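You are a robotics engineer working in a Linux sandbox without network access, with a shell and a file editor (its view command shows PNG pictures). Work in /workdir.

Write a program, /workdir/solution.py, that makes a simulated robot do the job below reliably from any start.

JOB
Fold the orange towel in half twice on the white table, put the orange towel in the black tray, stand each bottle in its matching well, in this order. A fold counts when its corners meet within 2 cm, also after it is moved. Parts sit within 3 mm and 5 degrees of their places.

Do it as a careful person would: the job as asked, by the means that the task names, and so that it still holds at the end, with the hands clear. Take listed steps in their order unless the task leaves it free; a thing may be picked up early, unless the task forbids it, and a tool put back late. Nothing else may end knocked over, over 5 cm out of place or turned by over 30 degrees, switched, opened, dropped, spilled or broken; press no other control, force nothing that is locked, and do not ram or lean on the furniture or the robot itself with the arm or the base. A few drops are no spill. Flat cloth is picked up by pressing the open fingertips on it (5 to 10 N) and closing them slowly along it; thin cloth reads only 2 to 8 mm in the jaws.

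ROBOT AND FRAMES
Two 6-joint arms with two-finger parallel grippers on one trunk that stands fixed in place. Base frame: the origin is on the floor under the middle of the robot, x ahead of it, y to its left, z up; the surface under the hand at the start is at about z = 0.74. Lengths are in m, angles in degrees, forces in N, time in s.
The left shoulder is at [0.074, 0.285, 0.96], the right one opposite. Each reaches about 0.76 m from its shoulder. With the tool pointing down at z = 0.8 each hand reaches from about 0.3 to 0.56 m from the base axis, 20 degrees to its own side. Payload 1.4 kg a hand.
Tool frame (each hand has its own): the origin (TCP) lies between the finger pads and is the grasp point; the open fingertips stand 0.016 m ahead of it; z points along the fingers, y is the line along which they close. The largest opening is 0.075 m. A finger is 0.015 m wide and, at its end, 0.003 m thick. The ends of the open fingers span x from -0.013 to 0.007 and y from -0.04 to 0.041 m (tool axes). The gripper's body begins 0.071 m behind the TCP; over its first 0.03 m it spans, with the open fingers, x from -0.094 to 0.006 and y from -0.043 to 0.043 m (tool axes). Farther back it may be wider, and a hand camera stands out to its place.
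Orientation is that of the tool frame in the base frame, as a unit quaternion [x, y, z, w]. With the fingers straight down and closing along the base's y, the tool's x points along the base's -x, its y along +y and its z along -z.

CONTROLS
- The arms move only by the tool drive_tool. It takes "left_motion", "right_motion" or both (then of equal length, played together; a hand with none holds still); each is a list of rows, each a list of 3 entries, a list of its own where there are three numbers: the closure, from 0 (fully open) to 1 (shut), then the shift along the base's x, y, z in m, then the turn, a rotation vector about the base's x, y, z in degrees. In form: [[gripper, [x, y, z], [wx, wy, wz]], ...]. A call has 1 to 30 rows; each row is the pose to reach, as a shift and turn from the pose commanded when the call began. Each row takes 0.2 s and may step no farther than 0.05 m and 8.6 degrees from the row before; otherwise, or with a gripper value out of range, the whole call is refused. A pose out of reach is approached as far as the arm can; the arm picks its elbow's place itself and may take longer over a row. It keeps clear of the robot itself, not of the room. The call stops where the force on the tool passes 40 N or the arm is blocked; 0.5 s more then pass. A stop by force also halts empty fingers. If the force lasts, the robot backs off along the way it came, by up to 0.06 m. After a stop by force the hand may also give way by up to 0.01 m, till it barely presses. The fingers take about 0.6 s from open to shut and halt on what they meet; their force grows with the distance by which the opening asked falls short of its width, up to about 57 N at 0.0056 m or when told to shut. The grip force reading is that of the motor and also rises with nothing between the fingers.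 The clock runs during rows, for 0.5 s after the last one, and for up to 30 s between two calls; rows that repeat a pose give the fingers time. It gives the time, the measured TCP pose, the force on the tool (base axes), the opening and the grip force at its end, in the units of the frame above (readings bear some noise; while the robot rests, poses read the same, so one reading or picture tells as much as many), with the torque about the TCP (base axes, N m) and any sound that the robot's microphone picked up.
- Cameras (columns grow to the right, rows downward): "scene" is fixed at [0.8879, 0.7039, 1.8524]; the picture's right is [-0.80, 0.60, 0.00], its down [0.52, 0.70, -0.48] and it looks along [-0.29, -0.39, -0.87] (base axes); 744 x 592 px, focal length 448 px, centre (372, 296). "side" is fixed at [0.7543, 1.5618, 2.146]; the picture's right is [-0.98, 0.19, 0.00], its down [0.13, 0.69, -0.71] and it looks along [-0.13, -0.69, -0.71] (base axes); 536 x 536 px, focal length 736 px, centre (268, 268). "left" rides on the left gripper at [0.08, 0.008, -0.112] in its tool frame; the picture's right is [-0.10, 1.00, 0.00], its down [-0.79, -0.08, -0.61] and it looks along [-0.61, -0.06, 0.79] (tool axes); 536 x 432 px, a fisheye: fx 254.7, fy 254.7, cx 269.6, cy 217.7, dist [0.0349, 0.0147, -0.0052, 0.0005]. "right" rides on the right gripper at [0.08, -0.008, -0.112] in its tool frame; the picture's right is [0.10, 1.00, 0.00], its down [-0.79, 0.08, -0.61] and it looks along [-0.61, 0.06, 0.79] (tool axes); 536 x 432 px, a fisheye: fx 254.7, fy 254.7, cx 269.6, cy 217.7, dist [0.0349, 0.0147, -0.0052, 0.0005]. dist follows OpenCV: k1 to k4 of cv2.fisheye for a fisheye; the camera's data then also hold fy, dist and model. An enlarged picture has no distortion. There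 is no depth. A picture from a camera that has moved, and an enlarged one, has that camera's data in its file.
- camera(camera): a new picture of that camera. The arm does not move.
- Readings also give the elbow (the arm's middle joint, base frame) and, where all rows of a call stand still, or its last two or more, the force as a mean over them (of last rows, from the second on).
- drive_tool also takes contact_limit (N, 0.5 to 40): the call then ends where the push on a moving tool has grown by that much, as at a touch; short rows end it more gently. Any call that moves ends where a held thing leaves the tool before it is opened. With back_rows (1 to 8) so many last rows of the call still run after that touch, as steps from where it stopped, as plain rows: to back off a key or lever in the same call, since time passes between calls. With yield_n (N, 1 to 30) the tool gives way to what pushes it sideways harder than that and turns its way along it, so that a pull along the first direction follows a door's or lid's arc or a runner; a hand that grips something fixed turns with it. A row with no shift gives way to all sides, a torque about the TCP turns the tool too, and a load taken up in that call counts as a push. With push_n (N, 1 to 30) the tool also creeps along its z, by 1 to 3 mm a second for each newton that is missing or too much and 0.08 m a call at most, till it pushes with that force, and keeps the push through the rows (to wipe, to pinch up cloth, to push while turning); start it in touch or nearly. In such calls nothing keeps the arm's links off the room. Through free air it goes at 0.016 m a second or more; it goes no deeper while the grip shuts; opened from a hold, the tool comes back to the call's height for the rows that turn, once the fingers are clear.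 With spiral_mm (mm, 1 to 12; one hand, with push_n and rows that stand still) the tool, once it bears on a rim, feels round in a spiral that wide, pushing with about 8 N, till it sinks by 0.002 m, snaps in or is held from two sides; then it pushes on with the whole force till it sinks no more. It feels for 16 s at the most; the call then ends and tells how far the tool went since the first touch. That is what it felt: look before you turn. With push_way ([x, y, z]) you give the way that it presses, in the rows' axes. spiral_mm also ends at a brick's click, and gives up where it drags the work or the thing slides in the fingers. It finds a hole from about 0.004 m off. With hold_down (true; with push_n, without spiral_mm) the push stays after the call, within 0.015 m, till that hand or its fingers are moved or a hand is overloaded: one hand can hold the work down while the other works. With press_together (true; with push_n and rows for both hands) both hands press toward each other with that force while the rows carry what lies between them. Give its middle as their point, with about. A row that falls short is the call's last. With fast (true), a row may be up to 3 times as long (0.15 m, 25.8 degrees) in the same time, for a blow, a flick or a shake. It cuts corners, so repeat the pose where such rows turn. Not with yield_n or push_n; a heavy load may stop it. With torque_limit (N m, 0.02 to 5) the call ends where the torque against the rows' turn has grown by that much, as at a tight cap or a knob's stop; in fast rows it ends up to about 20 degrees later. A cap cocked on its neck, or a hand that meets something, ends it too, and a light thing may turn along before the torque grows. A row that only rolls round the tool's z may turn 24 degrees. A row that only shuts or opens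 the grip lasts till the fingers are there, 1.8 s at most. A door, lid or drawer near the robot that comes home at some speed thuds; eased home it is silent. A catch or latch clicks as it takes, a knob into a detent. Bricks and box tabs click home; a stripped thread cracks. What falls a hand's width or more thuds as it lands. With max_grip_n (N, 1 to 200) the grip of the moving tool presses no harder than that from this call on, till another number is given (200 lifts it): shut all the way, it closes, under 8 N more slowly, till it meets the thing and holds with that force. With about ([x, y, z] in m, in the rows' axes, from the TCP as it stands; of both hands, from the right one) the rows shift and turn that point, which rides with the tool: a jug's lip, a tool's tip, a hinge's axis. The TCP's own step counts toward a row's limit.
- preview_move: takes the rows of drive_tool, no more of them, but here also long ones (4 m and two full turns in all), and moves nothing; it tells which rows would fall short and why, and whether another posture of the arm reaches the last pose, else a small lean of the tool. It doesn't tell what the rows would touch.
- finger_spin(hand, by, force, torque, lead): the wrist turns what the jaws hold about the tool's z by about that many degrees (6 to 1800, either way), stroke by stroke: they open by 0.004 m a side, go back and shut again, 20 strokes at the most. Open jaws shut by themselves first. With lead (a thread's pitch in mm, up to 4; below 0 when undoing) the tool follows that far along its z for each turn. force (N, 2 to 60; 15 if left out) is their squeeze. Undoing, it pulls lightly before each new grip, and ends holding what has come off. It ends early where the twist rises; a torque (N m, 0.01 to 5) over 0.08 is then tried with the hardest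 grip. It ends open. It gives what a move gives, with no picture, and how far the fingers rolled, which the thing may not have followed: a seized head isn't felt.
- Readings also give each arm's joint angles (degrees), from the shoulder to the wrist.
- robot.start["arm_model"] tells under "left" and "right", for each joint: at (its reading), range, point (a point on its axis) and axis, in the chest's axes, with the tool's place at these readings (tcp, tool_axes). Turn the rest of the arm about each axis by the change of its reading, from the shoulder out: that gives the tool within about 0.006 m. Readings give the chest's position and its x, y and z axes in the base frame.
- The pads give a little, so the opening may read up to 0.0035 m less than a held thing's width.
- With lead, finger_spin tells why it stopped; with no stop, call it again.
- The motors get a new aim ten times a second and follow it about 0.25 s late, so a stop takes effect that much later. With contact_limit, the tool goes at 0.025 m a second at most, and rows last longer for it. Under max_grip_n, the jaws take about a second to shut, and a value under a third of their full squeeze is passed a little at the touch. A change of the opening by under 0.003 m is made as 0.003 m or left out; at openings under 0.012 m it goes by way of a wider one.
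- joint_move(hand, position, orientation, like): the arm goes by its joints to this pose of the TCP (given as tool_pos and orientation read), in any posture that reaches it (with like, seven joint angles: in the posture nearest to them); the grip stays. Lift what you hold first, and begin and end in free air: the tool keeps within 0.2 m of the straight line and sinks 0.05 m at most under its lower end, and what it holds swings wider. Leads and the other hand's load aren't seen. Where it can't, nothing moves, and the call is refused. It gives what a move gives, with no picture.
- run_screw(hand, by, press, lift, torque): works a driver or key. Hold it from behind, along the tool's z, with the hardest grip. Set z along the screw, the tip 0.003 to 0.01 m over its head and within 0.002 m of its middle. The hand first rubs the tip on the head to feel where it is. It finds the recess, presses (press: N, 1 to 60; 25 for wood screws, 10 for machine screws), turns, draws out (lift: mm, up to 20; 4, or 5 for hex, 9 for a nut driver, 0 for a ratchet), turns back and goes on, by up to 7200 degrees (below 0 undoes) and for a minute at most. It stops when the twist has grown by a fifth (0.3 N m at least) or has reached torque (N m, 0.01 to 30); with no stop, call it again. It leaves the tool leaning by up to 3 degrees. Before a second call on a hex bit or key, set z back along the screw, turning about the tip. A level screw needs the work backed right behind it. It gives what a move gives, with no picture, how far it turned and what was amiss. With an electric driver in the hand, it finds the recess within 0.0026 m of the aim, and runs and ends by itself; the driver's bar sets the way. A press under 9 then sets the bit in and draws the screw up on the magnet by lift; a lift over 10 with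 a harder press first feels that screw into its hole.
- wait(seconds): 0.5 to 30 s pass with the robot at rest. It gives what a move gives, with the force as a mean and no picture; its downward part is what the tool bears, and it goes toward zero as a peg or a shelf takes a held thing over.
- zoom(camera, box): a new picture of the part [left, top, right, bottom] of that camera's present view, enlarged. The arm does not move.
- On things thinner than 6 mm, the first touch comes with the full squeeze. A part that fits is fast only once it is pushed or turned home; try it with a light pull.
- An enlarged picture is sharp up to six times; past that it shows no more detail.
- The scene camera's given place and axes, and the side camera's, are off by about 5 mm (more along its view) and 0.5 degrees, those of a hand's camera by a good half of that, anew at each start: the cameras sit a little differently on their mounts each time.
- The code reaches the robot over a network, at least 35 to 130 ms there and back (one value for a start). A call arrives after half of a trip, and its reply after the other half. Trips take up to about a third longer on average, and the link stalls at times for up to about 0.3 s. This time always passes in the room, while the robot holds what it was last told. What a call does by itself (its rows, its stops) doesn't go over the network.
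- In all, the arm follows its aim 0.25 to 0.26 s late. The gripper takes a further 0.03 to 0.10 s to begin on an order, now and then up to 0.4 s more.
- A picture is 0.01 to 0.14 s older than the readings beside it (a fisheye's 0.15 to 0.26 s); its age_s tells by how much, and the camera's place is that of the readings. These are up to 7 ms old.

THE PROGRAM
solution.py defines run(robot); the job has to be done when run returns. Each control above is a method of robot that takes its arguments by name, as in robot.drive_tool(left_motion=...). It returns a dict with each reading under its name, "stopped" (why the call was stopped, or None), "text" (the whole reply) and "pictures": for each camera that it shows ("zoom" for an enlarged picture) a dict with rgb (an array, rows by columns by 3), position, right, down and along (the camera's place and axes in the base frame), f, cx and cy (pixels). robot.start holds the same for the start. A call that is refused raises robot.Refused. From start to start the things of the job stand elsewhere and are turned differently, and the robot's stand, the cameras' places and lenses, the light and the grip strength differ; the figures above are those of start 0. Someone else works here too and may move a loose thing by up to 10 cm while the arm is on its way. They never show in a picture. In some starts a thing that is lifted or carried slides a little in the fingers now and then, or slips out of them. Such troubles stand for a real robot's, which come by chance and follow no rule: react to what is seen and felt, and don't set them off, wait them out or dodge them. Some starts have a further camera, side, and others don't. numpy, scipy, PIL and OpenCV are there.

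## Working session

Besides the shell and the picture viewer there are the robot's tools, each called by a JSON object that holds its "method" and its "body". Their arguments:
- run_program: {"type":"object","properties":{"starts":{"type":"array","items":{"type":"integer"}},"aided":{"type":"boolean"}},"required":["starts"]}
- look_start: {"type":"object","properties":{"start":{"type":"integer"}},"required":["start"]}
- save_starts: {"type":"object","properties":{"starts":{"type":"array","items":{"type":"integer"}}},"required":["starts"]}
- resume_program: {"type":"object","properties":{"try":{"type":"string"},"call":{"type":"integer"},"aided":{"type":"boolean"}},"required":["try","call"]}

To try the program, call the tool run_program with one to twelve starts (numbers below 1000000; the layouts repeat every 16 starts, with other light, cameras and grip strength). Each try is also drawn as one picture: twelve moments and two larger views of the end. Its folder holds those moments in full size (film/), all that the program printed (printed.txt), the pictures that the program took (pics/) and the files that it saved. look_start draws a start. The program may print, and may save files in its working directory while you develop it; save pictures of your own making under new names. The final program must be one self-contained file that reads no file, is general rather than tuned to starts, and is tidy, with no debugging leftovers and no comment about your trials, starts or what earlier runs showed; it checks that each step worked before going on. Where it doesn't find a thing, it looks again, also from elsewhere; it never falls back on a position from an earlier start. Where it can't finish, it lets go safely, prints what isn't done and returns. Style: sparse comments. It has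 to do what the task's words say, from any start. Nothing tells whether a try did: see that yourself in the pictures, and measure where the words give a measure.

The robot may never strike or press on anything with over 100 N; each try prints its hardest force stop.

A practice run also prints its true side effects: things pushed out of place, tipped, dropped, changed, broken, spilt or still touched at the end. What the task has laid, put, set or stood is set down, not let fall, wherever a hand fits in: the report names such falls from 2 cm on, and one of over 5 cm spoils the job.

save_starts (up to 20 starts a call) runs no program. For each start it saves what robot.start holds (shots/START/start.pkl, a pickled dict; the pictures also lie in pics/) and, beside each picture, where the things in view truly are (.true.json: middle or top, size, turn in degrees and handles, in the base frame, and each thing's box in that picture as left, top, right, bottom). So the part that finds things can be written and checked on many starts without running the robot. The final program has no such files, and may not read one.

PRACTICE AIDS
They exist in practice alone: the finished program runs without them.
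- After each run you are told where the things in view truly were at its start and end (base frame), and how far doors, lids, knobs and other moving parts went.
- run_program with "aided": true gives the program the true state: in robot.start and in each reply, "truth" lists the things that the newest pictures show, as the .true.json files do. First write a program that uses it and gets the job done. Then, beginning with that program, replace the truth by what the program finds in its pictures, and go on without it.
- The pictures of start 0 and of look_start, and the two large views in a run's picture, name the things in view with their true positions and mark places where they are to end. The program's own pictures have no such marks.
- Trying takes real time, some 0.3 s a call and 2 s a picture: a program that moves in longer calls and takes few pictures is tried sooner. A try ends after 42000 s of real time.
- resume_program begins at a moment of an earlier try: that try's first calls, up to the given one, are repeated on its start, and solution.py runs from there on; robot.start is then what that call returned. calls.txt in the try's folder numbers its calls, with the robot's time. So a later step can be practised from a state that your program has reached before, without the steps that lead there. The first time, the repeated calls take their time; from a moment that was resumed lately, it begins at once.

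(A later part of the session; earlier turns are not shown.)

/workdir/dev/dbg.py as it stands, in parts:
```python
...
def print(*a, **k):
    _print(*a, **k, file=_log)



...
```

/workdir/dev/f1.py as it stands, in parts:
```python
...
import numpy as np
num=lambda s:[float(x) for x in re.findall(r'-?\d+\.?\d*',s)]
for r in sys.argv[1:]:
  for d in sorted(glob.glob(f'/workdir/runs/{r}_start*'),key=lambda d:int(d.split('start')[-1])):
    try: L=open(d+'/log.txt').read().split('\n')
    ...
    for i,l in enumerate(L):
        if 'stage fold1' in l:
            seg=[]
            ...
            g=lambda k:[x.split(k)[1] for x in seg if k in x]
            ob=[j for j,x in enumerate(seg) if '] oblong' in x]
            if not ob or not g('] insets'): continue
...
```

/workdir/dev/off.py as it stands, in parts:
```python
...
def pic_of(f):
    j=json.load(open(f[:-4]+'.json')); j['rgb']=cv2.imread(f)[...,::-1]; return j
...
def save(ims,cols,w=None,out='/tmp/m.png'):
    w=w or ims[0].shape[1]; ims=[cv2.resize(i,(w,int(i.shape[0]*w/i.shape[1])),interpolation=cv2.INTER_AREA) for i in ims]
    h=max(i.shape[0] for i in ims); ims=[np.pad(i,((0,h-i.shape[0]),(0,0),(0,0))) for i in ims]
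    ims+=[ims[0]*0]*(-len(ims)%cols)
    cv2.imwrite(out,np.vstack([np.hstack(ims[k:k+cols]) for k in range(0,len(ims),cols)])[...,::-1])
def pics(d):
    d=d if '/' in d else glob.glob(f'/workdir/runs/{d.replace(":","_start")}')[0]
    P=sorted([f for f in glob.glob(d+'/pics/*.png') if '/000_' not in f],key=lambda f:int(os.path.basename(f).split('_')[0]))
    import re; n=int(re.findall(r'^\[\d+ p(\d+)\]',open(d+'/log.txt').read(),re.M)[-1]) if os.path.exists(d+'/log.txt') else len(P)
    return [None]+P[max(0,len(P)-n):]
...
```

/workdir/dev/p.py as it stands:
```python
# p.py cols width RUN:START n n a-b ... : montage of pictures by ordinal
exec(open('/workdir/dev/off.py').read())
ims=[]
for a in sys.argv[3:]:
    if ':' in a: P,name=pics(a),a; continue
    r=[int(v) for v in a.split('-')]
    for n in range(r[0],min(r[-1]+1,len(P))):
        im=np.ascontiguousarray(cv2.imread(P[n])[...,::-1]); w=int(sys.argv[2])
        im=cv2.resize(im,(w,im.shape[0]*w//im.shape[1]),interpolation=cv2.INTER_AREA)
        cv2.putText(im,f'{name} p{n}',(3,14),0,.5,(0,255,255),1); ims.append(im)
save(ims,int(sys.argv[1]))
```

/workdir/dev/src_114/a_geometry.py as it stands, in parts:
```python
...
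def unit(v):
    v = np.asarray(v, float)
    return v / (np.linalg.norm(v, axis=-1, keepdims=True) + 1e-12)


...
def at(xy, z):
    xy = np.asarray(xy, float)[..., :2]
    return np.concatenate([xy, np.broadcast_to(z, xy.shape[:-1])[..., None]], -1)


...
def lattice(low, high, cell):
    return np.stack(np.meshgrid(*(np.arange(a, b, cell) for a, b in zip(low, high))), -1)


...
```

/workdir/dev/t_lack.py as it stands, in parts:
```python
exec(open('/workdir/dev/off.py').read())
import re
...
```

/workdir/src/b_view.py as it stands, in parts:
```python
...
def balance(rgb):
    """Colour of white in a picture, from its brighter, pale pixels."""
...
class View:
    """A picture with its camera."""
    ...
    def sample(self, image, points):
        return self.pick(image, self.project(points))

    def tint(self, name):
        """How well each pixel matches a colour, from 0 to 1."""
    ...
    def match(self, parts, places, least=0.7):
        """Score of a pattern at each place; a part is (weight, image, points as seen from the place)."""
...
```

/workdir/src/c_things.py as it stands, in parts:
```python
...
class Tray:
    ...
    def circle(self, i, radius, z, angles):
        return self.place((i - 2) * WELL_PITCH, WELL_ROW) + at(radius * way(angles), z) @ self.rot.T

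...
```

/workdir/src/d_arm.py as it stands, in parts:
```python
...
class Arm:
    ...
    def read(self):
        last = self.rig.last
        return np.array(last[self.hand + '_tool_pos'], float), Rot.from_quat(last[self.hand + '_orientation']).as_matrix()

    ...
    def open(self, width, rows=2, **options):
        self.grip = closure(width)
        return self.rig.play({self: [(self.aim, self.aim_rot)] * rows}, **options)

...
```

```bash
cd /workdir && cat > dev/w1.py <<'E'
# widths of the strip at both ends against the true offsets
exec(open('/workdir/dev/off.py').read())
import re
num=lambda s:[float(x) for x in re.findall(r'-?\d+\.?\d*',s)]
ims=[]
for r in sys.argv[1:]:
  for d in sorted(glob.glob(f'/workdir/runs/{r}_start*'),key=lambda d:int(d.split('start')[-1])):
    L=open(d+'/log.txt').read().split('\n'); P=pics(d)
    for i,l in enumerate(L):
        if 'stage fold1' in l:
            j=next((j for j in range(i,len(L)) if '] oblong' in L[j]),None)
            if j is None or any('stage fold1' in x for x in L[i+1:j]): continue
            s=L[j+2]; n=int(re.match(r'\[\d+ p(\d+)',s).group(1)); v=np.array(num(s.split('snap')[1])).reshape(4,3)/1000
            if len(v)!=4: continue
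            p=pic_of(P[n]); w=View(p,balance(p['rgb']))
            R,Lf=v[0,:2],v[2,:2]; e=unit(Lf-R); a=np.array([e[1],-e[0]]); m=(R+Lf)/2
            g=lattice((-.22,-.22),(.05,.22),.001); G=at(m+g[...,:1]*a+g[...,1:]*e,.747)
            im=(np.clip(w.sample(w.rgb,G)*.8,0,1)*255).astype(np.uint8); t=w.sample(w.tint('orange'),G)>.5
            wd=lambda y:np.mean([t[k].sum() for k in range(y-8,y+9)])
            print(d.split('/')[-1],'R dx %4.0f w %.0f %.0f | L dx %4.0f w %.0f %.0f'%(v[1,0]*1e3,wd(65),wd(110),v[3,0]*1e3,wd(375),wd(330)),' sum R %.0f L %.0f'%(2*wd(65)+min(0,v[1,0]*1e3)*1+0, 2*wd(375)+min(0,v[3,0]*1e3)))
            for q in (v[0],v[0]+v[1],v[2],v[2]+v[3]): cv2.circle(im,(int((q[:2]-m)@a*1e3+220),int((q[:2]-m)@e*1e3+220)),2,(0,0,255),-1)
            im=np.ascontiguousarray(im[::-1]); cv2.putText(im,d.split('/')[-1],(3,14),0,.5,(0,0,0),1); ims.append(im)
save(ims,8,190)
E
python3 dev/w1.py 110 124
```

```text
110_start1 R dx  -20 w 189 189 | L dx    1 w 179 180  sum R 357 L 359
110_start2 R dx   -1 w 177 178 | L dx    0 w 178 175  sum R 352 L 356
110_start3 R dx   -7 w 178 180 | L dx   -5 w 180 182  sum R 350 L 356
110_start4 R dx   -6 w 175 176 | L dx    3 w 177 177  sum R 345 L 354
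110_start7 R dx    3 w 175 173 | L dx    2 w 176 174  sum R 350 L 351
110_start9 R dx   -8 w 184 182 | L dx    4 w 180 181  sum R 359 L 361
110_start10 R dx    2 w 176 179 | L dx    3 w 182 180  sum R 352 L 363
110_start11 R dx    1 w 175 178 | L dx   -4 w 174 176  sum R 350 L 344
110_start12 R dx    1 w 175 174 | L dx   -3 w 179 181  sum R 350 L 355
110_start14 R dx   10 w 178 177 | L dx   -3 w 178 178  sum R 357 L 352
110_start15 R dx   -3 w 178 180 | L dx   -1 w 180 177  sum R 352 L 359
124_start16 R dx    6 w 178 177 | L dx    3 w 179 176  sum R 356 L 357
124_start17 R dx   -2 w 179 177 | L dx    8 w 194 195  sum R 357 L 388
124_start19 R dx   -4 w 176 176 | L dx    3 w 151 179  sum R 347 L 303
124_start20 R dx  -14 w 179 182 | L dx    2 w 178 177  sum R 344 L 356
124_start21 R dx    1 w 181 177 | L dx    3 w 179 177  sum R 362 L 358
124_start21 R dx   -1 w 178 179 | L dx    9 w 183 181  sum R 356 L 366
124_start22 R dx    0 w 174 178 | L dx   -2 w 178 181  sum R 347 L 355
124_start24 R dx   -3 w 178 179 | L dx   -3 w 180 181  sum R 353 L 358
124_start25 R dx   -3 w 176 194 | L dx    1 w 177 178  sum R 349 L 355
124_start28 R dx  -18 w 180 181 | L dx   -2 w 175 172  sum R 342 L 348
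124_start29 R dx  -12 w 181 179 | L dx    7 w 177 179  sum R 349 L 354
124_start30 R dx    2 w 175 176 | L dx   -2 w 174 174  sum R 349 L 346
124_start31 R dx   -5 w 179 178 | L dx    1 w 177 179  sum R 353 L 354
```

View /tmp/m.png

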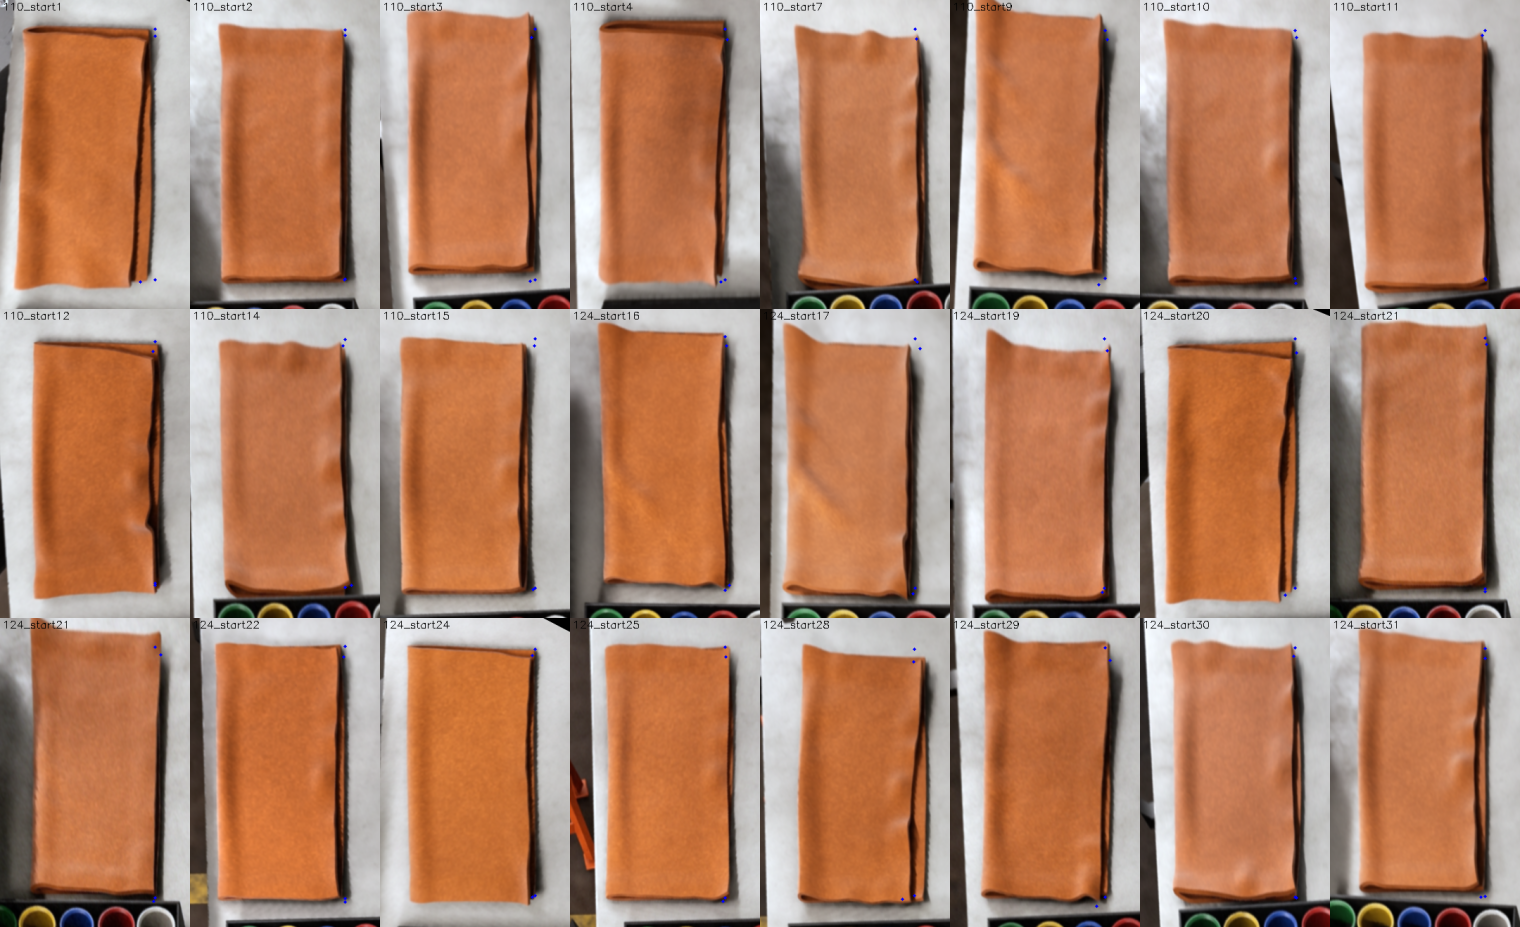

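```bash
cd /workdir && for s in 21; do echo == $s; awk '/stage take2/,/setback/' runs/124_start$s/log.txt | grep -v "shape\|hover\|raw" | cut -c1-200 | head -70; done; for s in 30 28; do echo == $s;  awk '/stage stow/,/stage bottles/' runs/124_start$s/log.txt | grep -v "shape\|hover\|raw" | cut -c1-200 | tail -18; done; grep -n traymoved runs/124_start*/log.txt | cut -c1-150
```

```text
== 21
[1345 p252] stage take2
[1354 p254] touch right floor 0.7436 miss [-2.2 -0.1] False (-2.4000 -5.0000 8.4000)
[1355 p254] shut right [8.5 8.5 7.1] (-1.5000 -1.1000 4.5000)
[1356 p254] held right 0.0041
[1357 p254] call left astray [ 0.4  0.3 59.5] 0.5000 left hand out of reach, approached as far as the arm can: row 5 (row 5: the arm would meet the other arm; short by 0.03 m and 0.0 degrees)
[1358 p254] call left astray [  0.6   0.3 102. ] 0.5000 left hand out of reach, approached as far as the arm can: row 1 (row 1: the arm would meet the other arm; short by 0.024 m and 0.0 degrees)
[1361 p255] call left astray [ 27.3  -9.2 118.3] 0.5000 left hand out of reach, approached as far as the arm can: row 1 (row 1: the arm would meet the other arm; short by 0.018 m and 0.0 degrees)
[1362 p255] call left astray [ 27.2  -9.2 158.3] 0.5000 left hand out of reach, approached as far as the arm can: row 1 (row 1: the arm would meet the other arm; short by 0.008 m and 0.0 degrees)
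[1364 p256] setback the hand did not get down to the table
== 30
[249 p64] snap ALL 10 (482 134 745) ((-3 -1 6) (-5 -2 12) (5 -4 20))
[251 p64] press [ 0.5 -0.2 10.5] (-1.9000 0.5000 4.6000)
[259 p66] oblong (0.1908 0.1914) 0.9434 89.0608
[260 p67] snap ALL 11 (454 135 745) ((-4 0 6) (-6 -1 12) (4 -5 20))
[272 p70] touch right floor 0.7451 miss [-11.5 -11.9] False (-2.5000 -1.3000 4.2000)
[277 p71] touch right floor 0.7447 miss [ 3.6 22.6] False (-1.3000 -1.0000 3.4000)
[282 p72] touch right floor 0.7506 miss [-4.9 -3.8] True (-1.2000 -0.5000 2.1000)
[287 p73] touch right floor 0.7466 miss [ -3.  -17.2] False (-0.6000 -1.3000 1.1000)
[289 p73] shut right [ 6.3 19.4  2.5] (-0.8000 -0.5000 1.3000)
[290 p73] held right 0.0088
[291 p74] snap ALL 9 (446 144 759) ((-3 -3 6) (-1 -9 11) (-4 -7 18))
[293 p75] snap ALL 5 (490 -71 826) ((-1 0 6) (2 -4 12) (2 0 20))
[295 p76] snap ALL 10 (416 -189 777) ((1 2 7) (6 0 12) (8 6 19))
[298 p77] snap ALL 20 (411 -200 748) ((-7 9 6) (-6 -3 17) (6 -6 21))
[299 p77] stage settle
[305 p80] snap ALL 33 (408 -204 747) ((-8 12 2) (-5 -8 4) (9 -16 4))
[305 p80] stowed [-100.3 -113.4] [107.6  99.1] 0.2437 0.7930
[305 p80] stage bottles
== 28
[479 p100] oblong (0.1894 0.2005) 0.9077 90.7680
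[480 p101] snap ALL 28 (637 138 748) ((-20 -9 1) (0 10 3) (0 8 13))
[482 p101] press [ 0.9 -0.4 15.1] (-4.7000 0.7000 5.7000)
[490 p103] oblong (0.1896 0.1980) 0.9162 83.7229
[491 p104] snap ALL 26 (455 139 748) ((-9 22 1) (7 1 4) (5 3 13))
[503 p107] touch right floor 0.7554 miss [-14.9 -10.8] False (-5.1000 -4.3000 8.0000)
[508 p108] touch right floor 0.7551 miss [-3.3  3.8] False (-3.2000 -2.2000 5.2000)
[513 p109] touch right floor 0.7554 miss [-0.55    1.0487] False (-1.8000 -3.4000 5.6000)
[515 p109] shut right [4.9 3.6 3.2] (-1.0000 -1.6000 3.5000)
[516 p109] held right 0.0024
[517 p110] snap ALL 18 (448 144 759) ((-4 18 4) (8 5 10) (10 7 22))
[519 p111] snap ALL 23 (484 -51 814) ((6 -11 3) (17 -4 7) (23 1 17))
[521 p112] snap ALL 29 (404 -167 757) ((20 -6 10) (8 -14 11) (29 0 16))
[524 p113] snap ALL 34 (402 -165 749) ((10 -22 4) (20 -19 12) (24 -24 14))
[525 p113] stage settle
[531 p116] snap ALL 38 (401 -165 748) ((11 -22 4) (21 -23 6) (25 -29 8))
[531 p116] stowed [-94.4 -89.8] [116.8 121.9] 0.2811 0.9043
[531 p116] stage bottles
runs/124_start24/log.txt:208:[445 p108] traymoved [-2.  4.  0.]
runs/124_start28/log.txt:241:[547 p121] traymoved [ 4. 10.  0.]
runs/124_start28/log.txt:266:[577 p127] traymoved [-10.  54.   0.]
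runs/124_start28/log.txt:329:[638 p141] traymoved [ 0. -2.  0.]
```

```bash
cd /workdir; sed -n 232,275p runs/124_start28/log.txt | cut -c1-220; sed -n 200,216p runs/124_start24/log.txt | cut -c1-220; cat src/g_*.py
```

```text
[537 p118] spot white False 1.8083 0.4310 0.9645 foot [ 498.8 -410.1  761. ] err [ 87.6 -32.  -34. ]
[537 p118] spot white False 1.8075 0.6833 0.9869 foot [ 508.9 -221.6  744.5] err [ 92.3  53.6 -37.9]
[537 p118] plan white True 0.0152 0.0155 ((50.0000 45.0000) (40.0000 45.0000)) [0.5719 0.0703 0.744 ] [0. 0. 1.]
[540 p119] spot white True 1.7320 0.9677 1.0000 foot [ 415.1 -311.   742.5] err [16.5 14.7  2.5]
[540 p119] spot yellow True 1.7861 0.9032 0.8333 foot [ 335.8 -284.6  742. ] err [13.9 10.4  2. ]
[540 p119] spot yellow True 1.5626 0.9032 0.9013 foot [ 335.5 -286.7  744.5] err [13.3  7.6  4.5]
[540 p119] hover white [5.9 0.9 2.5] [-0.029   0.0135  0.9995] [-0.3  0.8 -1.8]
[543 p120] straddle 0.8710 [ 2.1 -0.6  1.1] [-0.0218  0.0117  0.9997]
[544 p120] route 0.3787 21 0.0395
[547 p121] traymoved [ 4. 10.  0.]
[547 p121] regard 0.9355 [ 6.   5.6 -8.8] [-8.1  0.1 10.1]
[547 p121] sight (0.9911 1.0000 124) [ 29.2  57.3 -12.6] [-12.  -10.6] true [23.1 47.9 -6. ] 16
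[550 p122] regard 0.8226 [ 0.0122 -0.1912  0.1675] [-0.069   0.0317  0.1109]
[550 p122] sight (0.9900 1.0000 114) [  6.5  -9.1 -21.6] [-1.1365  1.1666] true [  7.1  -6.1 -21. ] 1
[553 p123] regard 0.8548 [-0.1136 -0.0182  0.353 ] [ 0.0967  0.0406 -0.1548]
[553 p123] sight (1.0000 1.0000 116) [ -2.   -1.1 -21.2] [-0.8552  1.1823] true [  0.1   2.9 -20. ] 1
[556 p124] regard 0.8226 [-0.0949  0.0445  0.2313] [ 0.0668  0.0413 -0.1062]
[556 p124] sight (0.9911 0.9911 121) [  0.1   0.5 -20.5] [-0.7045  1.3449] true [  2.1   4.9 -20. ] 2
[557 p124] lower [-1.  -0.5 -8.6] [-2.4 -0.7 -0.2]
[558 p124] lower [ -0.2  -0.2 -16.1] [ 0.1 -0.5  0.3]
[559 p124] lower [  0.1   0.4 -20.7] [0.9 1.1 0.1]
[560 p124] lower [  1.8   1.7 -23.2] [-0.7 -1.5 -0.1]
[561 p124] lower [  1.8   2.2 -30.7] [-0.2  0.1 -1.6]
[562 p124] lower [  1.9   2.9 -38. ] [-0.9 -0.3  0.4]
[563 p124] lower [  2.    3.  -43.6] [-0.5  1.5 -0.1]
[564 p124] lower [  2.7   3.8 -46.3] [-3.4 -1.4  1.9]
[565 p124] lower [  5.1   4.8 -46.2] [1.  0.9 1.3]
[565 p124] sunk 0.0258
[567 p124] plan red True 0.0157 0.0136 ((-0.0000 35.0000) (20.0000 35.0000)) [0.5184 0.067  0.744 ] [0. 0. 1.]
[570 p125] spot red True 2.0000 1.0000 0.9638 foot [ 569.6 -264.3  743.3] err [20.2 16.3  3.3]
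[570 p125] spot green True 2.0000 1.0000 0.8165 foot [ 550.6 -342.3  744.5] err [22.9 13.6  4.5]
[570 p125] hover red [11.  -6.1  3.3] [-0.0075  0.011   0.9999] [-0.9421 -0.7733 -1.4379]
[573 p126] straddle 1.0000 [ 1.4878 -0.2242  0.8636] [-0.0089  0.01    0.9999]
[574 p126] route 0.3002 18 0.0386
[577 p127] traymoved [-10.  54.   0.]
[577 p127] regard 0.9839 [-1.1  5.6  0.2] [-0.1519  0.099   0.1059]
[577 p127] sight (0.4336 0.4000 114) [-15.9  60.8 -24.5] [-2.2 -1.4] true [ 10.4  96.8 -15. ] 3
[577 p127] setback the wells are not where they were
[577 p127] route 0.4127 23 -0.0291
[580 p128] regard 0.9839 [ 0.176  -0.5727 -0.0015] [-0.0791  0.0597  0.0556]
[582 p128] lower [-0.2  0.1 -6.1] [-2.6  0.9  1.1]
[583 p128] lower [  0.5   0.1 -12.9] [ 1.   0.  -0.7]
[584 p128] lower [  2.8  -0.6 -17.1] [-3.1 -0.3  2.2]
[585 p128] lower [  8.5  -2.  -17.2] [-1.  -0.2  4.7]
[425 p103] sunk 0.0252
[427 p103] plan red True 0.0060 0.0140 ((43.2818 38.9039) (160.0000 40.0000)) [0.475  0.0917 0.744 ] [0. 0. 1.]
[430 p104] spot red False 1.6667 0.8226 0.7500 foot [464.5  83.  773.4] err [-135.1  353.6   -7.8]
[430 p104] hover red [-5.5 -4.7  1.7] [-0.7381 -0.6262  0.2511] [-0.5 -1.1 -4. ]
[433 p105] straddle 0.8710 [-4.9 -4.8 -3.5] [-0.7241 -0.6487  0.2344]
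[436 p106] straddle 0.8065 [ 3.9  0.1 -2.9] [-0.6758 -0.7034  0.2201]
[439 p107] straddle 0.8548 [ 1.6 -0.1 -0.7] [-0.654  -0.7208  0.2297]
[440 p107] setback the red bottle left the fingers
[445 p108] traymoved [-2.  4.  0.]
[445 p108] inspect green 0.5400 0.0521 [ 0.3695  1.3389 -1.0445]
[445 p108] inspect yellow 0.5600 0.1282 [ 1.5 -5.3 -3.4]
[445 p108] inspect blue 0.5800 0.0276 [-1.4 -3.8 -4. ]
[445 p108] inspect red 0.4600 0.0000 [0. 0. 0.]
[445 p108] inspect white 1.0000 0.9101 [1.6 0.7 1.1]
[448 p109] spot green True 0.9953 1.0000 0.0000 foot [ 677.7 -320.8  736.2] err [327.7 -89.8  -3.8]
[448 p109] spot green False 0.9721 0.8833 0.0000 foot [534.9  -6.7 768.1] err [164.5 219.1  22.8]
[448 p109] spot green True 0.9591 0.9839 0.0000 foot [ 503.  -241.1  736.2] err [153.2  -9.9  -3.8]
TILTS = np.arange(-180, 180, 5)
YAWS = np.arange(0, 360, 10)
HOLDS = np.array([[tool_rot(yaw, tilt) for yaw in YAWS] for tilt in TILTS])
LYING = at(way(np.arange(0, 360, 15)), 0)
ROOMY, TIGHT = 0.016, 0.003
PLAY = 0.009

Grasp = namedtuple('Grasp', 'room height hold')


def hand_points(width):
    """Points on the fingers, the gripper's body and the camera, in the tool's frame."""
    points = [[x, side * (width / 2 + y), 0.016 - 0.087 * t] for t in np.linspace(0, 1, 9) for side in (-1, 1)
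              for x in np.linspace(0.007, -0.009 - 0.07 * t, 2 + round(6 * t)) for y in (0, 0.004 + 0.016 * t)]
    points += itertools.product(np.linspace(-0.094, 0.006, 6), np.linspace(-0.05, 0.05, 6), [-0.071])
    points += itertools.product((-0.1, -0.05, 0.0), (-0.05, 0, 0.05), (-0.11, -0.16))
    points += itertools.product((0.06, 0.08, 0.1), (-0.028, -0.008, 0.012), (-0.096, -0.13))
    return np.array(points + [[0.03, 0, -0.12]])


class Stand:
    """All the ways in which the hand can hold a bottle at one place: below the shoulder or, far off, by the cap."""

    def __init__(self, job, bottle, flattest=180):
        arm, self.bottle, self.gaps = job.arm, bottle, {}
        body = max(0.053, bottle.height - 0.045)
        self.heights = np.where((TILTS > 62) & bottle.upright, bottle.height - CAP_HEIGHT / 2, body)
        rots, places = bottle.frame @ HOLDS, bottle.grip(self.heights[:, None, None]) + np.zeros((len(YAWS), 3))
        out = way(arm.radial(bottle.foot))
        reach = np.full(rots.shape[:2], -99.0)
        for i, j in np.argwhere((rots[..., 2, 2] < -0.15) & (np.abs(rots[..., 2, 1]) < 0.3) & (np.abs(TILTS) <= flattest)[:, None]):
            reach[i, j] = min(arm.margin(places[i, j] + UP * rise, rots[i, j]) for rise in (0, 0.055))
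        self.able = reach > min(8, reach.max() - 12)
        rots, places = rots[self.able], places[self.able]
        self.points = places[:, None] + hand_points(2 * (bottle.radius + PLAY)) @ rots.swapaxes(-1, -2)
        eyes = places + UP * 0.03 + rots @ CAMERA
        self.sight = np.linspace(eyes, bottle.foot + UP * 0.025 + 0.02 * at(unit(eyes - bottle.foot), 0), 14, axis=1)
        self.free = np.min([job.floor_gap(self.points).min(-1) + 0.006, plate_gap(self.points).min(-1) - 0.01,
                            0.008 + plate_gap(self.sight).min(-1), (reach[self.able] - 8).clip(0) / 700], 0).clip(max=ROOMY)
        self.strain = 0.001 * (np.linalg.norm(rots[:, :2, 2] - 0.25 * out, axis=1) + 0.5 * (1 + unit(rots[:, :2, 0]) @ out)) + 0.02 * np.abs(rots[:, 2, 1])

    def rooms(self, others):
        for other in others:
            if other not in self.gaps:
                self.gaps[other] = np.minimum(other.gap(self.points).min(-1), 0.01 + 0.4 * other.gap(self.sight).min(-1).clip(0))
        rooms = np.full(self.able.shape, -1.0)
        rooms[self.able] = np.min([self.free] + [self.gaps[other] for other in others], 0) - self.strain
        return rooms

    def grasp(self, others, tilt=None):
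        rooms = self.rooms(others)
        i = rooms.max(1).argmax() if tilt is None else tilt
        return Grasp(rooms[i].max(), self.heights[i], self.bottle.frame @ HOLDS[i, rooms[i].argmax()])


def transfer(start, goal, others):
    """The room and the best two grasps, of one tilt to the bottle, that take it from one stand to another."""
    rooms = [stand.rooms(others).max(1) for stand in (start, goal)]
    tilt = (np.minimum(*rooms) + 0.1 * sum(rooms) - (start.heights != goal.heights)).argmax()
    return min(room[tilt] for room in rooms), start.grasp(others, tilt), goal.grasp(others, tilt)


class BottleJob:
    """Stands each bottle in the well of its colour, with the right arm."""

    def __init__(self, rig, tray, table):
        self.rig, self.arm, self.table, self.tray, self.near = rig, rig.right, table, tray, tray
        self.bottles, self.seated, self.held, self.surveys, self.tried = {}, set(), None, 0, []

    def home(self, colour):
        return Bottle(colour, self.near.well(colour) - UP * WELL_DEPTH)

    def others(self, colour):
        return [self.home(name) if name in self.seated else bottle for name, bottle in self.bottles.items() if name != colour]

    def floor_gap(self, points):
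        """Height of points over the table, the tray and the towel in it."""
        local = (at(points, 0) - self.tray.middle) @ self.tray.rot[:, :2]
        tray, towel = self.tray.gap(points), (np.abs(local - [0, BAY]) - 0.1).max(-1)
        height = points[..., 2] - TABLE
        return np.min([height, np.maximum(tray, height - RIM), np.maximum(towel, height - self.pile)], 0)

    @property
    def pile(self):
        """How high the towel stands; a bottle that has fallen on it shows how low it is there."""
        return min([0.05] + [b.point(b.height / 2)[2] - b.radius - TABLE for name, b in self.bottles.items()
                             if name not in self.seated and self.tray.gap(b.foot) < 0])

    def screen(self, view, colour):
        """Hides what stands in front of a bottle or, while it is not yet found, might be taken for it."""
        view = view.anew()
        for other in self.others(colour):
            if colour not in self.bottles or dist(other.foot, view.pos) < dist(self.bottles[colour].foot, view.pos):
                view.hide(other.hull(view), 0.004)
        return view

    def spot(self, view, colour, places, axes=(UP,), expected=False):
        """The bottle of this colour at one of these places, and how well it fits the picture."""
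        view, best = self.screen(view, colour), (0.6 if expected else 0.85 if colour == 'white' else 0.75, None)
        for score, bottle in itertools.islice(Bottle(colour).search(view, places, axes), 5):
            if score < 0.9 or best[0] > 0.93:
                break
            loose = not bottle.upright or self.tray.gap(bottle.foot) < 0
            found = [bottle.refine(view, spread, lean * (8 if loose else 1)) for spread, lean in ((0.008, 0.02), (0.003, 0.01))][-1]
            LOG('spot', colour, bottle.upright, score, found, bottle.shows(view), bottle)
            best = max(best, (found - 0.5 * ramp(bottle.shows(view), 0.7, 0.25) - 0.04 * loose, bottle), key=lambda fit: fit[0])
        return best

    def inspect(self):
        """Looks at the tray anew and tells which bottles stand in their wells."""
        view = self.arm.overlook(at(self.tray.middle[:2] + box_rim(TRAY_HALF, 3), TABLE + RIM))
        seen = Tray.find(view, self.tray.colours)
        if seen is None:
            self.tray = find_tray(self.arm, self.tray)
            view = self.arm.look()
            seen = Tray.find(view, self.tray.colours) or self.tray
        self.near, self.seated, self.bottles = seen, set(), {}
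        for colour in sorted(SIZES, key=lambda name: dist(seen.well(name), view.pos)):
            bottle, screened = self.home(colour), self.screen(view, colour)
            found = bottle.refine(screened, 0.003, 0.02, WELL_DEPTH)
            LOG('inspect', colour, found, bottle.shows(screened, WELL_DEPTH), 1000 * (bottle.foot - self.home(colour).foot))
            if found > 0.78 and bottle.shows(screened, WELL_DEPTH) > 0.55 and dist(bottle.foot, self.home(colour).foot) < 0.01:
                self.seated.add(colour)
                self.bottles[colour] = bottle
        self.near = self.tray = Tray(at(seen.middle, TABLE + RIM), heading(seen.rot[:, 0]), seen.colours)

    def survey(self):
        """Looks over the table till it has seen all the bottles, standing or lying."""
        self.inspect()
        places = at(lattice(self.table.low - 0.015, self.table.high - [0, 0.28], 0.008), TABLE).reshape(-1, 3)
        places[self.tray.gap(places) < 0, 2] += 0.022
        shifts = [[0.02, -0.27], [0.25, -0.2], [0, -0.03], [-0.06, -0.3], [0.27, 0.03], [0.15, -0.32], [0.05, 0.25], [0.3, 0.25]]
        for shift in shifts[self.surveys % 2:] + shifts[:self.surveys % 2]:
            missing = [colour for colour in SIZES if colour not in self.bottles]
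            if not missing:
                break
            middle = self.tray.middle[:2] + shift
            view = self.arm.overlook(at(middle + box_rim(np.array([0.16, 0.14]), 2), TABLE + 0.05))
            around = places[np.linalg.norm(places[:, :2] - middle, axis=1) < 0.4]
            for colour in missing:
                fit = self.spot(view, colour, around)
                if fit[0] < 0.93:
                    fit = max(fit, self.spot(view, colour, around[::2], LYING), key=lambda fit: fit[0])
                if fit[1]:
                    self.bottles[colour] = fit[1].settled(self.tray.gap(fit[1].foot) < 0.05)
        self.surveys += 1

    def plan(self):
        """The bottle to move next, its two grasps and where it goes; the order is the one that leaves most room."""
        todo = [colour for colour in self.bottles if colour not in self.seated]
        starts = {colour: Stand(self, self.bottles[colour]) for colour in todo}
        goals = {colour: Stand(self, self.home(colour), 45) for colour in todo}
        standing = [b for b in self.others(None) if b.colour in self.seated]

        @functools.cache
        def best(left):
            options = [(0.0, None)] if not left else []
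            for colour in sorted(left):
                others = standing + [(starts if name in left else goals)[name].bottle for name in todo if name != colour]
                direct = transfer(starts[colour], goals[colour], others)[0]
                relayed = min(starts[colour].grasp(others).room, goals[colour].grasp(others).room) - 0.005
                cost = (ROOMY - max(direct, relayed)) ** 2 + 0.001 * len(left) * max(0, self.tried.count(colour) - 2)
                options.append((cost + best(left - {colour})[0], (colour, direct >= relayed)))
            return min(options, key=lambda option: option[0])

        colour, direct = best(frozenset(todo))[1]
        others, self.tried = self.others(colour), self.tried + [colour]
        goal = goals[colour] if direct else self.layby(starts[colour], goals[colour], others)
        room, pick, place = transfer(starts[colour], goal, others)
        if room < -0.005:
            raise Setback(f'there is no room to move the {colour} bottle')
        return colour, pick, place, goal.bottle, direct

    def free_places(self, colour, near, out, count):
        """Free places on the table about so far from the shoulder, the nearest first."""
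        places = at(lattice(self.tray.middle[:2] - [0.2, 0.4], self.tray.middle[:2] + [0.4, 0.4], 0.03), TABLE).reshape(-1, 3)
        gap = np.min([self.tray.gap(places), places[:, 0] - 0.2] + [other.gap(places) for other in self.others(colour)], 0)
        off = np.abs(np.linalg.norm(places[:, :2] - self.arm.kin.base, axis=1) - out)
        score = np.minimum(gap, 0.1) - 0.3 * off - 0.05 * np.linalg.norm(places - near, axis=1) + self.table.holds(places, 0.07)
        return places[np.argsort(-score)[:count]]

    def layby(self, start, goal, others):
        """A place to put a bottle down and take it anew, where one grasp can't bring it to its well."""
        bottle = start.bottle
        places = np.concatenate([self.free_places(bottle.colour, bottle.foot, out, 2) for out in (0.36, 0.45, 0.53)])
        stands = [Stand(self, Bottle(bottle.colour, place)) for place in places]
        room, stand = max(((min(transfer(start, s, others)[0], transfer(s, goal, others)[0] + 0.004), s) for s in stands), key=lambda r: r[0])
        if room > TIGHT or bottle.upright:
            return stand
        axes = [at(way(self.arm.radial(places[2]) + off), 0) for off in (135, 180, 225)]
        stands = [Stand(self, Bottle(bottle.colour, place + UP * bottle.radius - axis * bottle.height / 2, axis))
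                  for place in places[:4] for axis in axes]
        return max(stands, key=lambda s: min(transfer(start, s, others)[0], transfer(s, stand, others)[0] + 0.004))

    def pick(self, colour, grasp):
        """Looks for a bottle from close by, straddles it and grips it."""
        arm, bottle = self.arm, self.bottles[colour]
        hover = max(bottle.point(bottle.height)[2] - bottle.grip(grasp.height)[2], bottle.radius) + 0.035
        above = bottle.grip(grasp.height) + UP * hover - 0.04 * at(grasp.hold[:, 2], 0)
        arm.travel(*arm.eased(above, grasp.hold, 8, np.zeros(3)), 2 * (bottle.radius + PLAY))
        view = arm.look()
        for other in [bottle] + [b for b in self.others(colour) if b.colour not in self.seated and dist(b.foot, bottle.foot) < 0.12]:
            under = other.point(other.height / 2 * (not other.upright)) - UP * other.radius * (not other.upright)
            seen = self.spot(view, other.colour, under + at(lattice((-0.035, -0.035), (0.036, 0.036), 0.005), 0), [other.axis], True)[1]
            if other is bottle and (seen is None or seen.axis @ bottle.axis < 0.97):
                raise Setback(f'the {colour} bottle is not where it was')
            self.bottles[other.colour] = seen or other
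        LOG('hover', colour, 1000 * (self.bottles[colour].foot - bottle.foot), self.bottles[colour].axis, 1000 * (arm.aim - arm.pos))
        rot = swing(bottle.axis, self.bottles[colour].settled(True).axis) @ grasp.hold
        bottle = self.bottles[colour]
        if min([1] + [o.gap(bottle.grip(grasp.height) + hand_points(arm.width) @ rot.T).min() for o in self.others(colour)]) < min(grasp.room - 0.008, 0):
            raise Setback(f'another bottle is in the way of the {colour} one')
        arm.nudge(bottle.grip(grasp.height) - arm.pos, rot @ arm.aim_rot.T, hover)
        for attempt in range(3):
            found = bottle.refine(self.screen(arm.look().anew(True), colour), 0.005, 0.01 if bottle.upright else 0.04)
            miss = bottle.grip(grasp.height) - arm.pos
            LOG('straddle', found, 1000 * miss, bottle.axis)
            if found < 0.55:
                raise Setback(f'the {colour} bottle is not between the fingers')
            if attempt == 2 or np.linalg.norm(miss[:2]) < 0.0025 and abs(miss[2]) < 0.004:
                break
            arm.nudge(miss)
        self.held = Bottle(colour, (bottle.foot - arm.pos) @ arm.rot * [1, 0, 1], unit(bottle.axis @ arm.rot * [1, 0, 1]))
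        del self.bottles[colour]
        arm.open(0.0, max_grip_n=30)
        self.check()

    def check(self):
        if self.arm.width < 0.018 or 'left the tool' in str(self.rig.last['stopped']):
            colour, self.held = self.held.colour, None
            raise Setback(f'the {colour} bottle left the fingers')

    def in_hand(self):
        return Bottle(self.held.colour, self.arm.pos + self.arm.rot @ self.held.foot, self.arm.rot @ self.held.axis)

    def regard(self, view, doubt=0.7):
        """Measures anew how the bottle sits in the fingers, where it may have slid."""
        view, bottle = view.anew(True), self.in_hand()
        for other in self.others(bottle.colour):
            if dist(other.foot, view.pos) < dist(bottle.foot, view.pos):
                view.hide(other.hull(view), 0.01)
        found = bottle.refine_held(view, self.arm.pos, self.arm.rot, 1.3)
        if found < doubt:
            slid = self.in_hand()
            better = [slid.refine_held(view, self.arm.pos, self.arm.rot, slack) for slack in (8, 4, 1.5)][-1]
            found, bottle = max((found + 0.06, bottle), (better, slid), key=lambda fit: fit[0])
        foot, axis = (bottle.foot - self.arm.pos) @ self.arm.rot, bottle.axis @ self.arm.rot
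        LOG('regard', found, 1000 * (foot - self.held.foot), np.degrees(axis - self.held.axis))
        self.held = Bottle(bottle.colour, foot, axis)

    def holding(self, foot, rot, axis=UP):
        """The pose, turned about like rot, that holds the bottle along an axis with its foot here."""
        rot = swing(rot @ self.held.axis, axis) @ rot
        return foot - rot @ self.held.foot, rot

    def carry(self, end):
        """Takes the bottle to a pose of the hand, no higher over the table than the things on the way ask for."""
        arm, held, others = self.arm, self.held, self.others(self.held.colour)
        upright = self.in_hand().upright and (end[1] @ held.axis)[2] > 0.9
        rim = np.array([np.cross(held.axis, [0, 1, 0]), [0, 1, 0]]) * held.radius
        body = np.concatenate([held.point(z) + way(np.arange(0, 360, 30)) @ rim for z in (0, 0.035, 0.07)] + [[held.point(held.height)]])
        hull, lifts = np.concatenate([body, hand_points(arm.width)]), np.arange(0, 0.14, 0.02)
        joints = [arm.kin.angles(*pose)[0] for pose in ((arm.aim, arm.aim_rot), end)]

        def route(via):
            stops = np.array([arm.aim[:2], via, end[0][:2]])
            run = np.cumsum([0, dist(stops[0], via), dist(via, stops[2]) + 1e-6])
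            shares = np.linspace(0, 1, 3 + int(max(run[-1] / 0.02, angle(arm.aim_rot, end[1]) / 6)))
            rots = [arm.kin.pose(joints[0] + (joints[1] - joints[0]) * t)[1] for t in shares]
            rots = np.array([self.holding(UP, rot)[1] for rot in rots] if upright else rots)
            places = at(np.stack([np.interp(shares * run[-1], run, c) for c in stops.T], -1), 0)
            points = places[:, None] + hull @ rots.swapaxes(-1, -2)
            ground = TABLE + 0.018 + (self.pile + 0.003) * ramp(self.tray.gap(points), 0.05, 0.015)
            places[:, 2] = (ground - points[..., 2]).max(1)
            tried = points + UP * (places[:, 2:, None] + lifts[:, None, None, None])
            blocked = np.min([np.ones(tried.shape[:2])] + [other.gap(tried).min(-1) for other in others], 0)
            need = (blocked < np.minimum(0.013, blocked[0, [0, -1]].min() - 0.001).clip(0.004)).sum(0).clip(max=len(lifts) - 1)
            need = np.max([np.pad(need, 1)[k:k + len(need)] for k in range(3)], 0)
            places[:, 2] += lifts[need]
            return run[-1] + 3 * lifts[need].sum() + plate_gap(points + UP * places[:, 2:, None]).clip(max=0).sum() * -9, list(zip(places, rots))

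        vias = [p[:2] + far * way(out) for p in (arm.aim, end[0]) for far in (0.06, 0.12) for out in range(0, 360, 45)]
        vias = [via for via in vias if self.table.holds(via, 0.03) and via[0] > 0.22 and 0.25 < dist(via, arm.kin.base) < 0.6]
        cost, poses = min(map(route, vias + [(arm.aim + end[0])[:2] / 2]), key=lambda r: r[0])
        LOG('route', cost, len(poses), max(pos[2] for pos, _ in poses) - arm.aim[2])
        poses = [arm.eased(*pose, 5, np.zeros(3)) for pose in [(at(arm.aim, max(poses[0][0][2], arm.aim[2])), arm.aim_rot)] + poses[1:]]
        arrived = arm.follow(poses + [end], 0.025)
        self.check()
        if not arrived:
            raise Setback('the arm was stopped')

    def landmarks(self, view):
        """The lines of the tray and those of the bottles in its wells, as far as they are in sight."""
        view, lines = view.anew(), []
        for bottle in sorted(self.others(self.held.colour), key=lambda bottle: dist(bottle.foot, view.pos)):
            if bottle.colour in self.seated:
                lines += view.uncovered(bottle.outline(view, bottle.foot, self.near.rot[:, 2], WELL_DEPTH))
            view.hide(bottle.hull(view), 0.006)
        return view.uncovered(self.near.rings() + self.near.sides(view)), lines

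    def sight(self, reach=0.0):
        """Finds the held bottle and its well in one picture; gives the step from its foot to the well's mouth."""
        colour, tray, view = self.held.colour, self.near, self.arm.look()
        self.regard(view, 0.9 if reach else 0.7)
        view.hide(self.in_hand().hull(view), 0.006)
        if reach:
            tray.shift_to(view, reach, [self.home(name) for name in self.seated])
        rough = tray.refine(view, sum(self.landmarks(view), []), 0.004, 0.01)
        lines, bottles = self.landmarks(view)
        found = tray.refine(view, lines + bottles * (sum(len(points) for points, _ in lines) < 70), 0.002, 0.01)
        step = tray.well(colour) - self.in_hand().foot
        LOG('sight', (rough, found, sum(len(points) for points, _ in lines)), 1000 * step, np.degrees(tray.rot[:2, 2] - self.in_hand().axis[:2]), self.tray.colours.index(colour), colour)
        if max(rough, found) < 0.5:
            raise Setback('the wells are not where they were')
        return step

    def lower(self, most):
        """Lowers the bottle in short steps, by no more than this, till something bears it; tells how far it went."""
        arm, start, bears, slow = self.arm, self.arm.pos, self.arm.force[2], False
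        for _ in range(12):
            before = arm.pos
            arm.shift(np.clip(0.5 * at(start - before, 0), -0.001, 0.001) * (start[2] - before[2] < 0.012) - UP * 0.007, 0.004)
            LOG('lower', 1000 * (arm.pos - start), arm.force)
            self.check()
            push, again, slow = arm.force[2] - bears, slow, before[2] - arm.pos[2] < 0.003
            if start[2] - arm.pos[2] > most or push > 6 or slow and (again or push > 2.5):
                break
        return start[2] - arm.pos[2]

    def insert(self, rot):
        """Brings the bottle over its well by sight and lowers it in."""
        arm, colour = self.arm, self.held.colour
        self.near = copy.copy(self.tray)
        self.carry(self.holding(self.near.well(colour) + [0, -0.035, 0.04], rot))
        for _ in range(4):
            self.sight(0.03)
            pos, turned = self.holding(self.near.well(colour) + UP * 0.014, arm.rot)
            arm.nudge(pos - arm.pos, turned @ arm.rot.T)
            step = self.sight()
            for _ in range(3):
                if np.linalg.norm(step[:2]) > 0.0015:
                    arm.nudge(at(step, step[2] + 0.014 - np.clip(step[2] + 0.014, -0.006, 0.004)))
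                    step = self.sight()
            hover = arm.aim
            sunk = self.lower(WELL_DEPTH - step[2]) + step[2]
            LOG('sunk', sunk)
            if sunk > 0.015:
                return
            arm.follow([(hover + [0, aside, 0.026], arm.aim_rot) for aside in (0, -0.035)], 0.01)
            self.check()
        raise Setback(f'the {colour} bottle would not go into its well')

    def set_down(self, goal, rot):
        arm = self.arm
        self.carry(self.holding(goal.foot + UP * 0.02, rot, goal.axis))
        self.regard(arm.look(), 0.9)
        pos, turned = self.holding(goal.foot + UP * 0.015, arm.rot, goal.axis)
        arm.nudge(pos - arm.pos, turned @ arm.rot.T, 0.01)
        self.lower(0.035)

    def release(self):
        arm, self.held = self.arm, None
        arm.open(max(arm.width + 2 * PLAY, 0.055), max_grip_n=200)
        arm.follow([arm.eased(arm.aim + UP * rise, arm.aim_rot, 8, np.zeros(3)) for rise in (0.02, 0.04, 0.06, 0.085)], 0.02)

    def move_next(self):
        colour, pick, place, goal, direct = self.plan()
        LOG('plan', colour, direct, pick.room, place.room, [(heading(-g.hold[:, 0]), math.degrees(math.acos(-g.hold[2, 2]))) for g in (pick, place)], goal.foot, goal.axis)
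        self.pick(colour, pick)
        if direct:
            self.insert(place.hold)
            self.seated.add(colour)
        else:
            self.set_down(goal, place.hold)
        self.bottles[colour], self.near = goal, self.tray
        self.release()

    def put_aside(self):
        """Frees the hand after a setback, setting down what it still holds."""
        self.near = self.tray
        for out in (0.45, 0.4, 0.5):
            if self.held:
                bottle = self.in_hand()
                axis = UP if bottle.upright else unit(at(bottle.axis, 0))
                place = self.free_places(bottle.colour, bottle.foot, out, 1)[0]
                rot = turn(UP, (self.arm.radial(place) - self.arm.radial(bottle.foot)) * bottle.upright) @ self.arm.rot
                with contextlib.suppress(Setback):
                    self.set_down(Bottle(bottle.colour, place + UP * bottle.radius * (not bottle.upright), axis), rot)
                    break
        self.release()

    def stand_all(self):
        """Gives the colours of the bottles that are not in their wells at the end."""
        for _ in range(8):
            try:
                self.survey()
                if len(self.seated) == len(SIZES):
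                    break
                for _ in range(12):
                    if len(self.seated) < len(self.bottles):
                        self.move_next()
            except Setback as setback:
                LOG('setback', setback)
                self.put_aside()
        return [colour for colour in SIZES if colour not in self.seated]
```

```bash
cd /workdir && grep -h "offsets" runs/124_start*/log.txt | cut -c1-200; grep "tray \|mount" runs/124_start28/log.txt | head -14 | cut -c1-160; python3 dev/p.py 3 520 124:28 116 120 121 126 127 128; sed -n 544,548p runs/124_start28/calls.txt | cut -c1-300
```

```text
[36 p11] offsets [-1.2  0.3 -0.7  0.1 -2.8 -4.8] [ 0.3 -0.6 -0.3 -0.3  0.2  1.6] [ 373.8 -126.6] 0.4210 0.4490
[36 p11] offsets [-0.6  0.3 -0.3  1.7  1.1 -0.6] [ 0.1985 -0.0694  0.4134  0.3025  0.5041 -0.1109] [ 418.5 -129.4] 0.1740 0.3236
[36 p11] offsets [ 0.7 -0.4 -0.1 -0.5 -0.5  2.8] [ 1.7 -0.3  1.1  2.8 -0.   3.1] [ 420.  -114.6] 2.2287 0.5164
[36 p11] offsets [-0.7 -0.3 -0.1 -0.6 -0.2  1.8] [ 0.2  0.3  0.3  0.8 -1.8 -0.7] [ 471.6 -175.7] 0.2999 0.4147
[36 p11] offsets [-0.7  0.9 -1.4 -1.6 -0.7 -0.7] [ 0. -0.  0.  0.  0.  0.] [ 334.6 -173.1] 0.8970 0.5680
[36 p11] offsets [-1.4 -0.3  1.   2.  -0.7 -1.5] [ 0.1 -0.2  0.5  1.7  0.5 -2.5] [ 411.7 -131.8] -0.2440 0.4451
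[36 p11] offsets [-1.   0.2 -0.5  1.9 -1.  -3.5] [-0.2 -0.1 -0.9  2.  -0.4 -0.4] [421.  -27.4] -0.1225 0.5119
[36 p11] offsets [-1.1 -0.7  0.2  2.6  0.1 -2.7] [-0.0177  0.4558  0.3122  1.3107  0.6395 -0.99  ] [ 462.5 -181.3] 0.2533 0.6728
[36 p11] offsets [ 1.6 -0.8 -1.1 -1.3  0.5 -1.6] [ 4.1  0.2  0.8  5.1  1.3 -1.3] [474.6 -57. ] 3.2453 0.7009
[36 p11] offsets [-0.5189 -0.1661 -0.5722 -1.4665 -0.1925  0.9726] [ 1.2 -0.  -0.  -0.   0.2 -3.3] [ 480.5 -175.2] 0.3821 0.3990
[36 p11] offsets [-0.3  0.9 -1.9 -2.2 -0.8 -5.7] [ 1.488   0.6613 -0.6995 -1.0163  0.3796 -0.5108] [487.5 -69.6] 1.1753 0.5924
[36 p11] offsets [-0.4  0.2  0.1  1.  -0.2 -5. ] [1.2 0.3 0.3 2.9 1.  0.5] [368.1 -77.9] 1.0556 0.4606
[7 p2] tray right [461.2 -57.  756. ] [1.7 3.5 0.5]
[10 p3] tray right [486.5 -70.8 774.8] [1.043  0.1575 0.4159]
[13 p4] tray right [489.4 -69.5 771.7] [0.0267 0.6299 0.4094]
[16 p5] tray right [479.7 -75.4 767.8] [ 0.0095 -0.2959  0.495 ]
[19 p6] tray right [483.5 -69.8 765.2] [0.2792 0.8063 0.4026]
[23 p7] tray left [494.7 -90.9 802.6] [ 0.2 -7.4 -1.4]
[26 p8] mount left [-4.   0.6  0. ] 0.9000
[26 p8] tray left [477.4 -69.9 766.9] [ 0.1 -0.9  2.6]
[29 p9] tray left [478.3 -63.2 764.5] [-0.   0.1  2.6]
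[32 p10] mount left [-4.4  0.2  0. ] 0.9333
[32 p10] tray left [475.3 -62.8 773.9] [ 0.3 -0.9  3. ]
[35 p11] tray left [476.2 -55.8 767.6] [ 0.6 -0.2  3.4]
[218 p42] mount left [-4.5  0.3  0. ] 0.9667
544 879.1 s drive_tool
545 884.7 s drive_tool
546 885.8 s wait
547 885.9 s camera
548 888.5 s drive_tool
```

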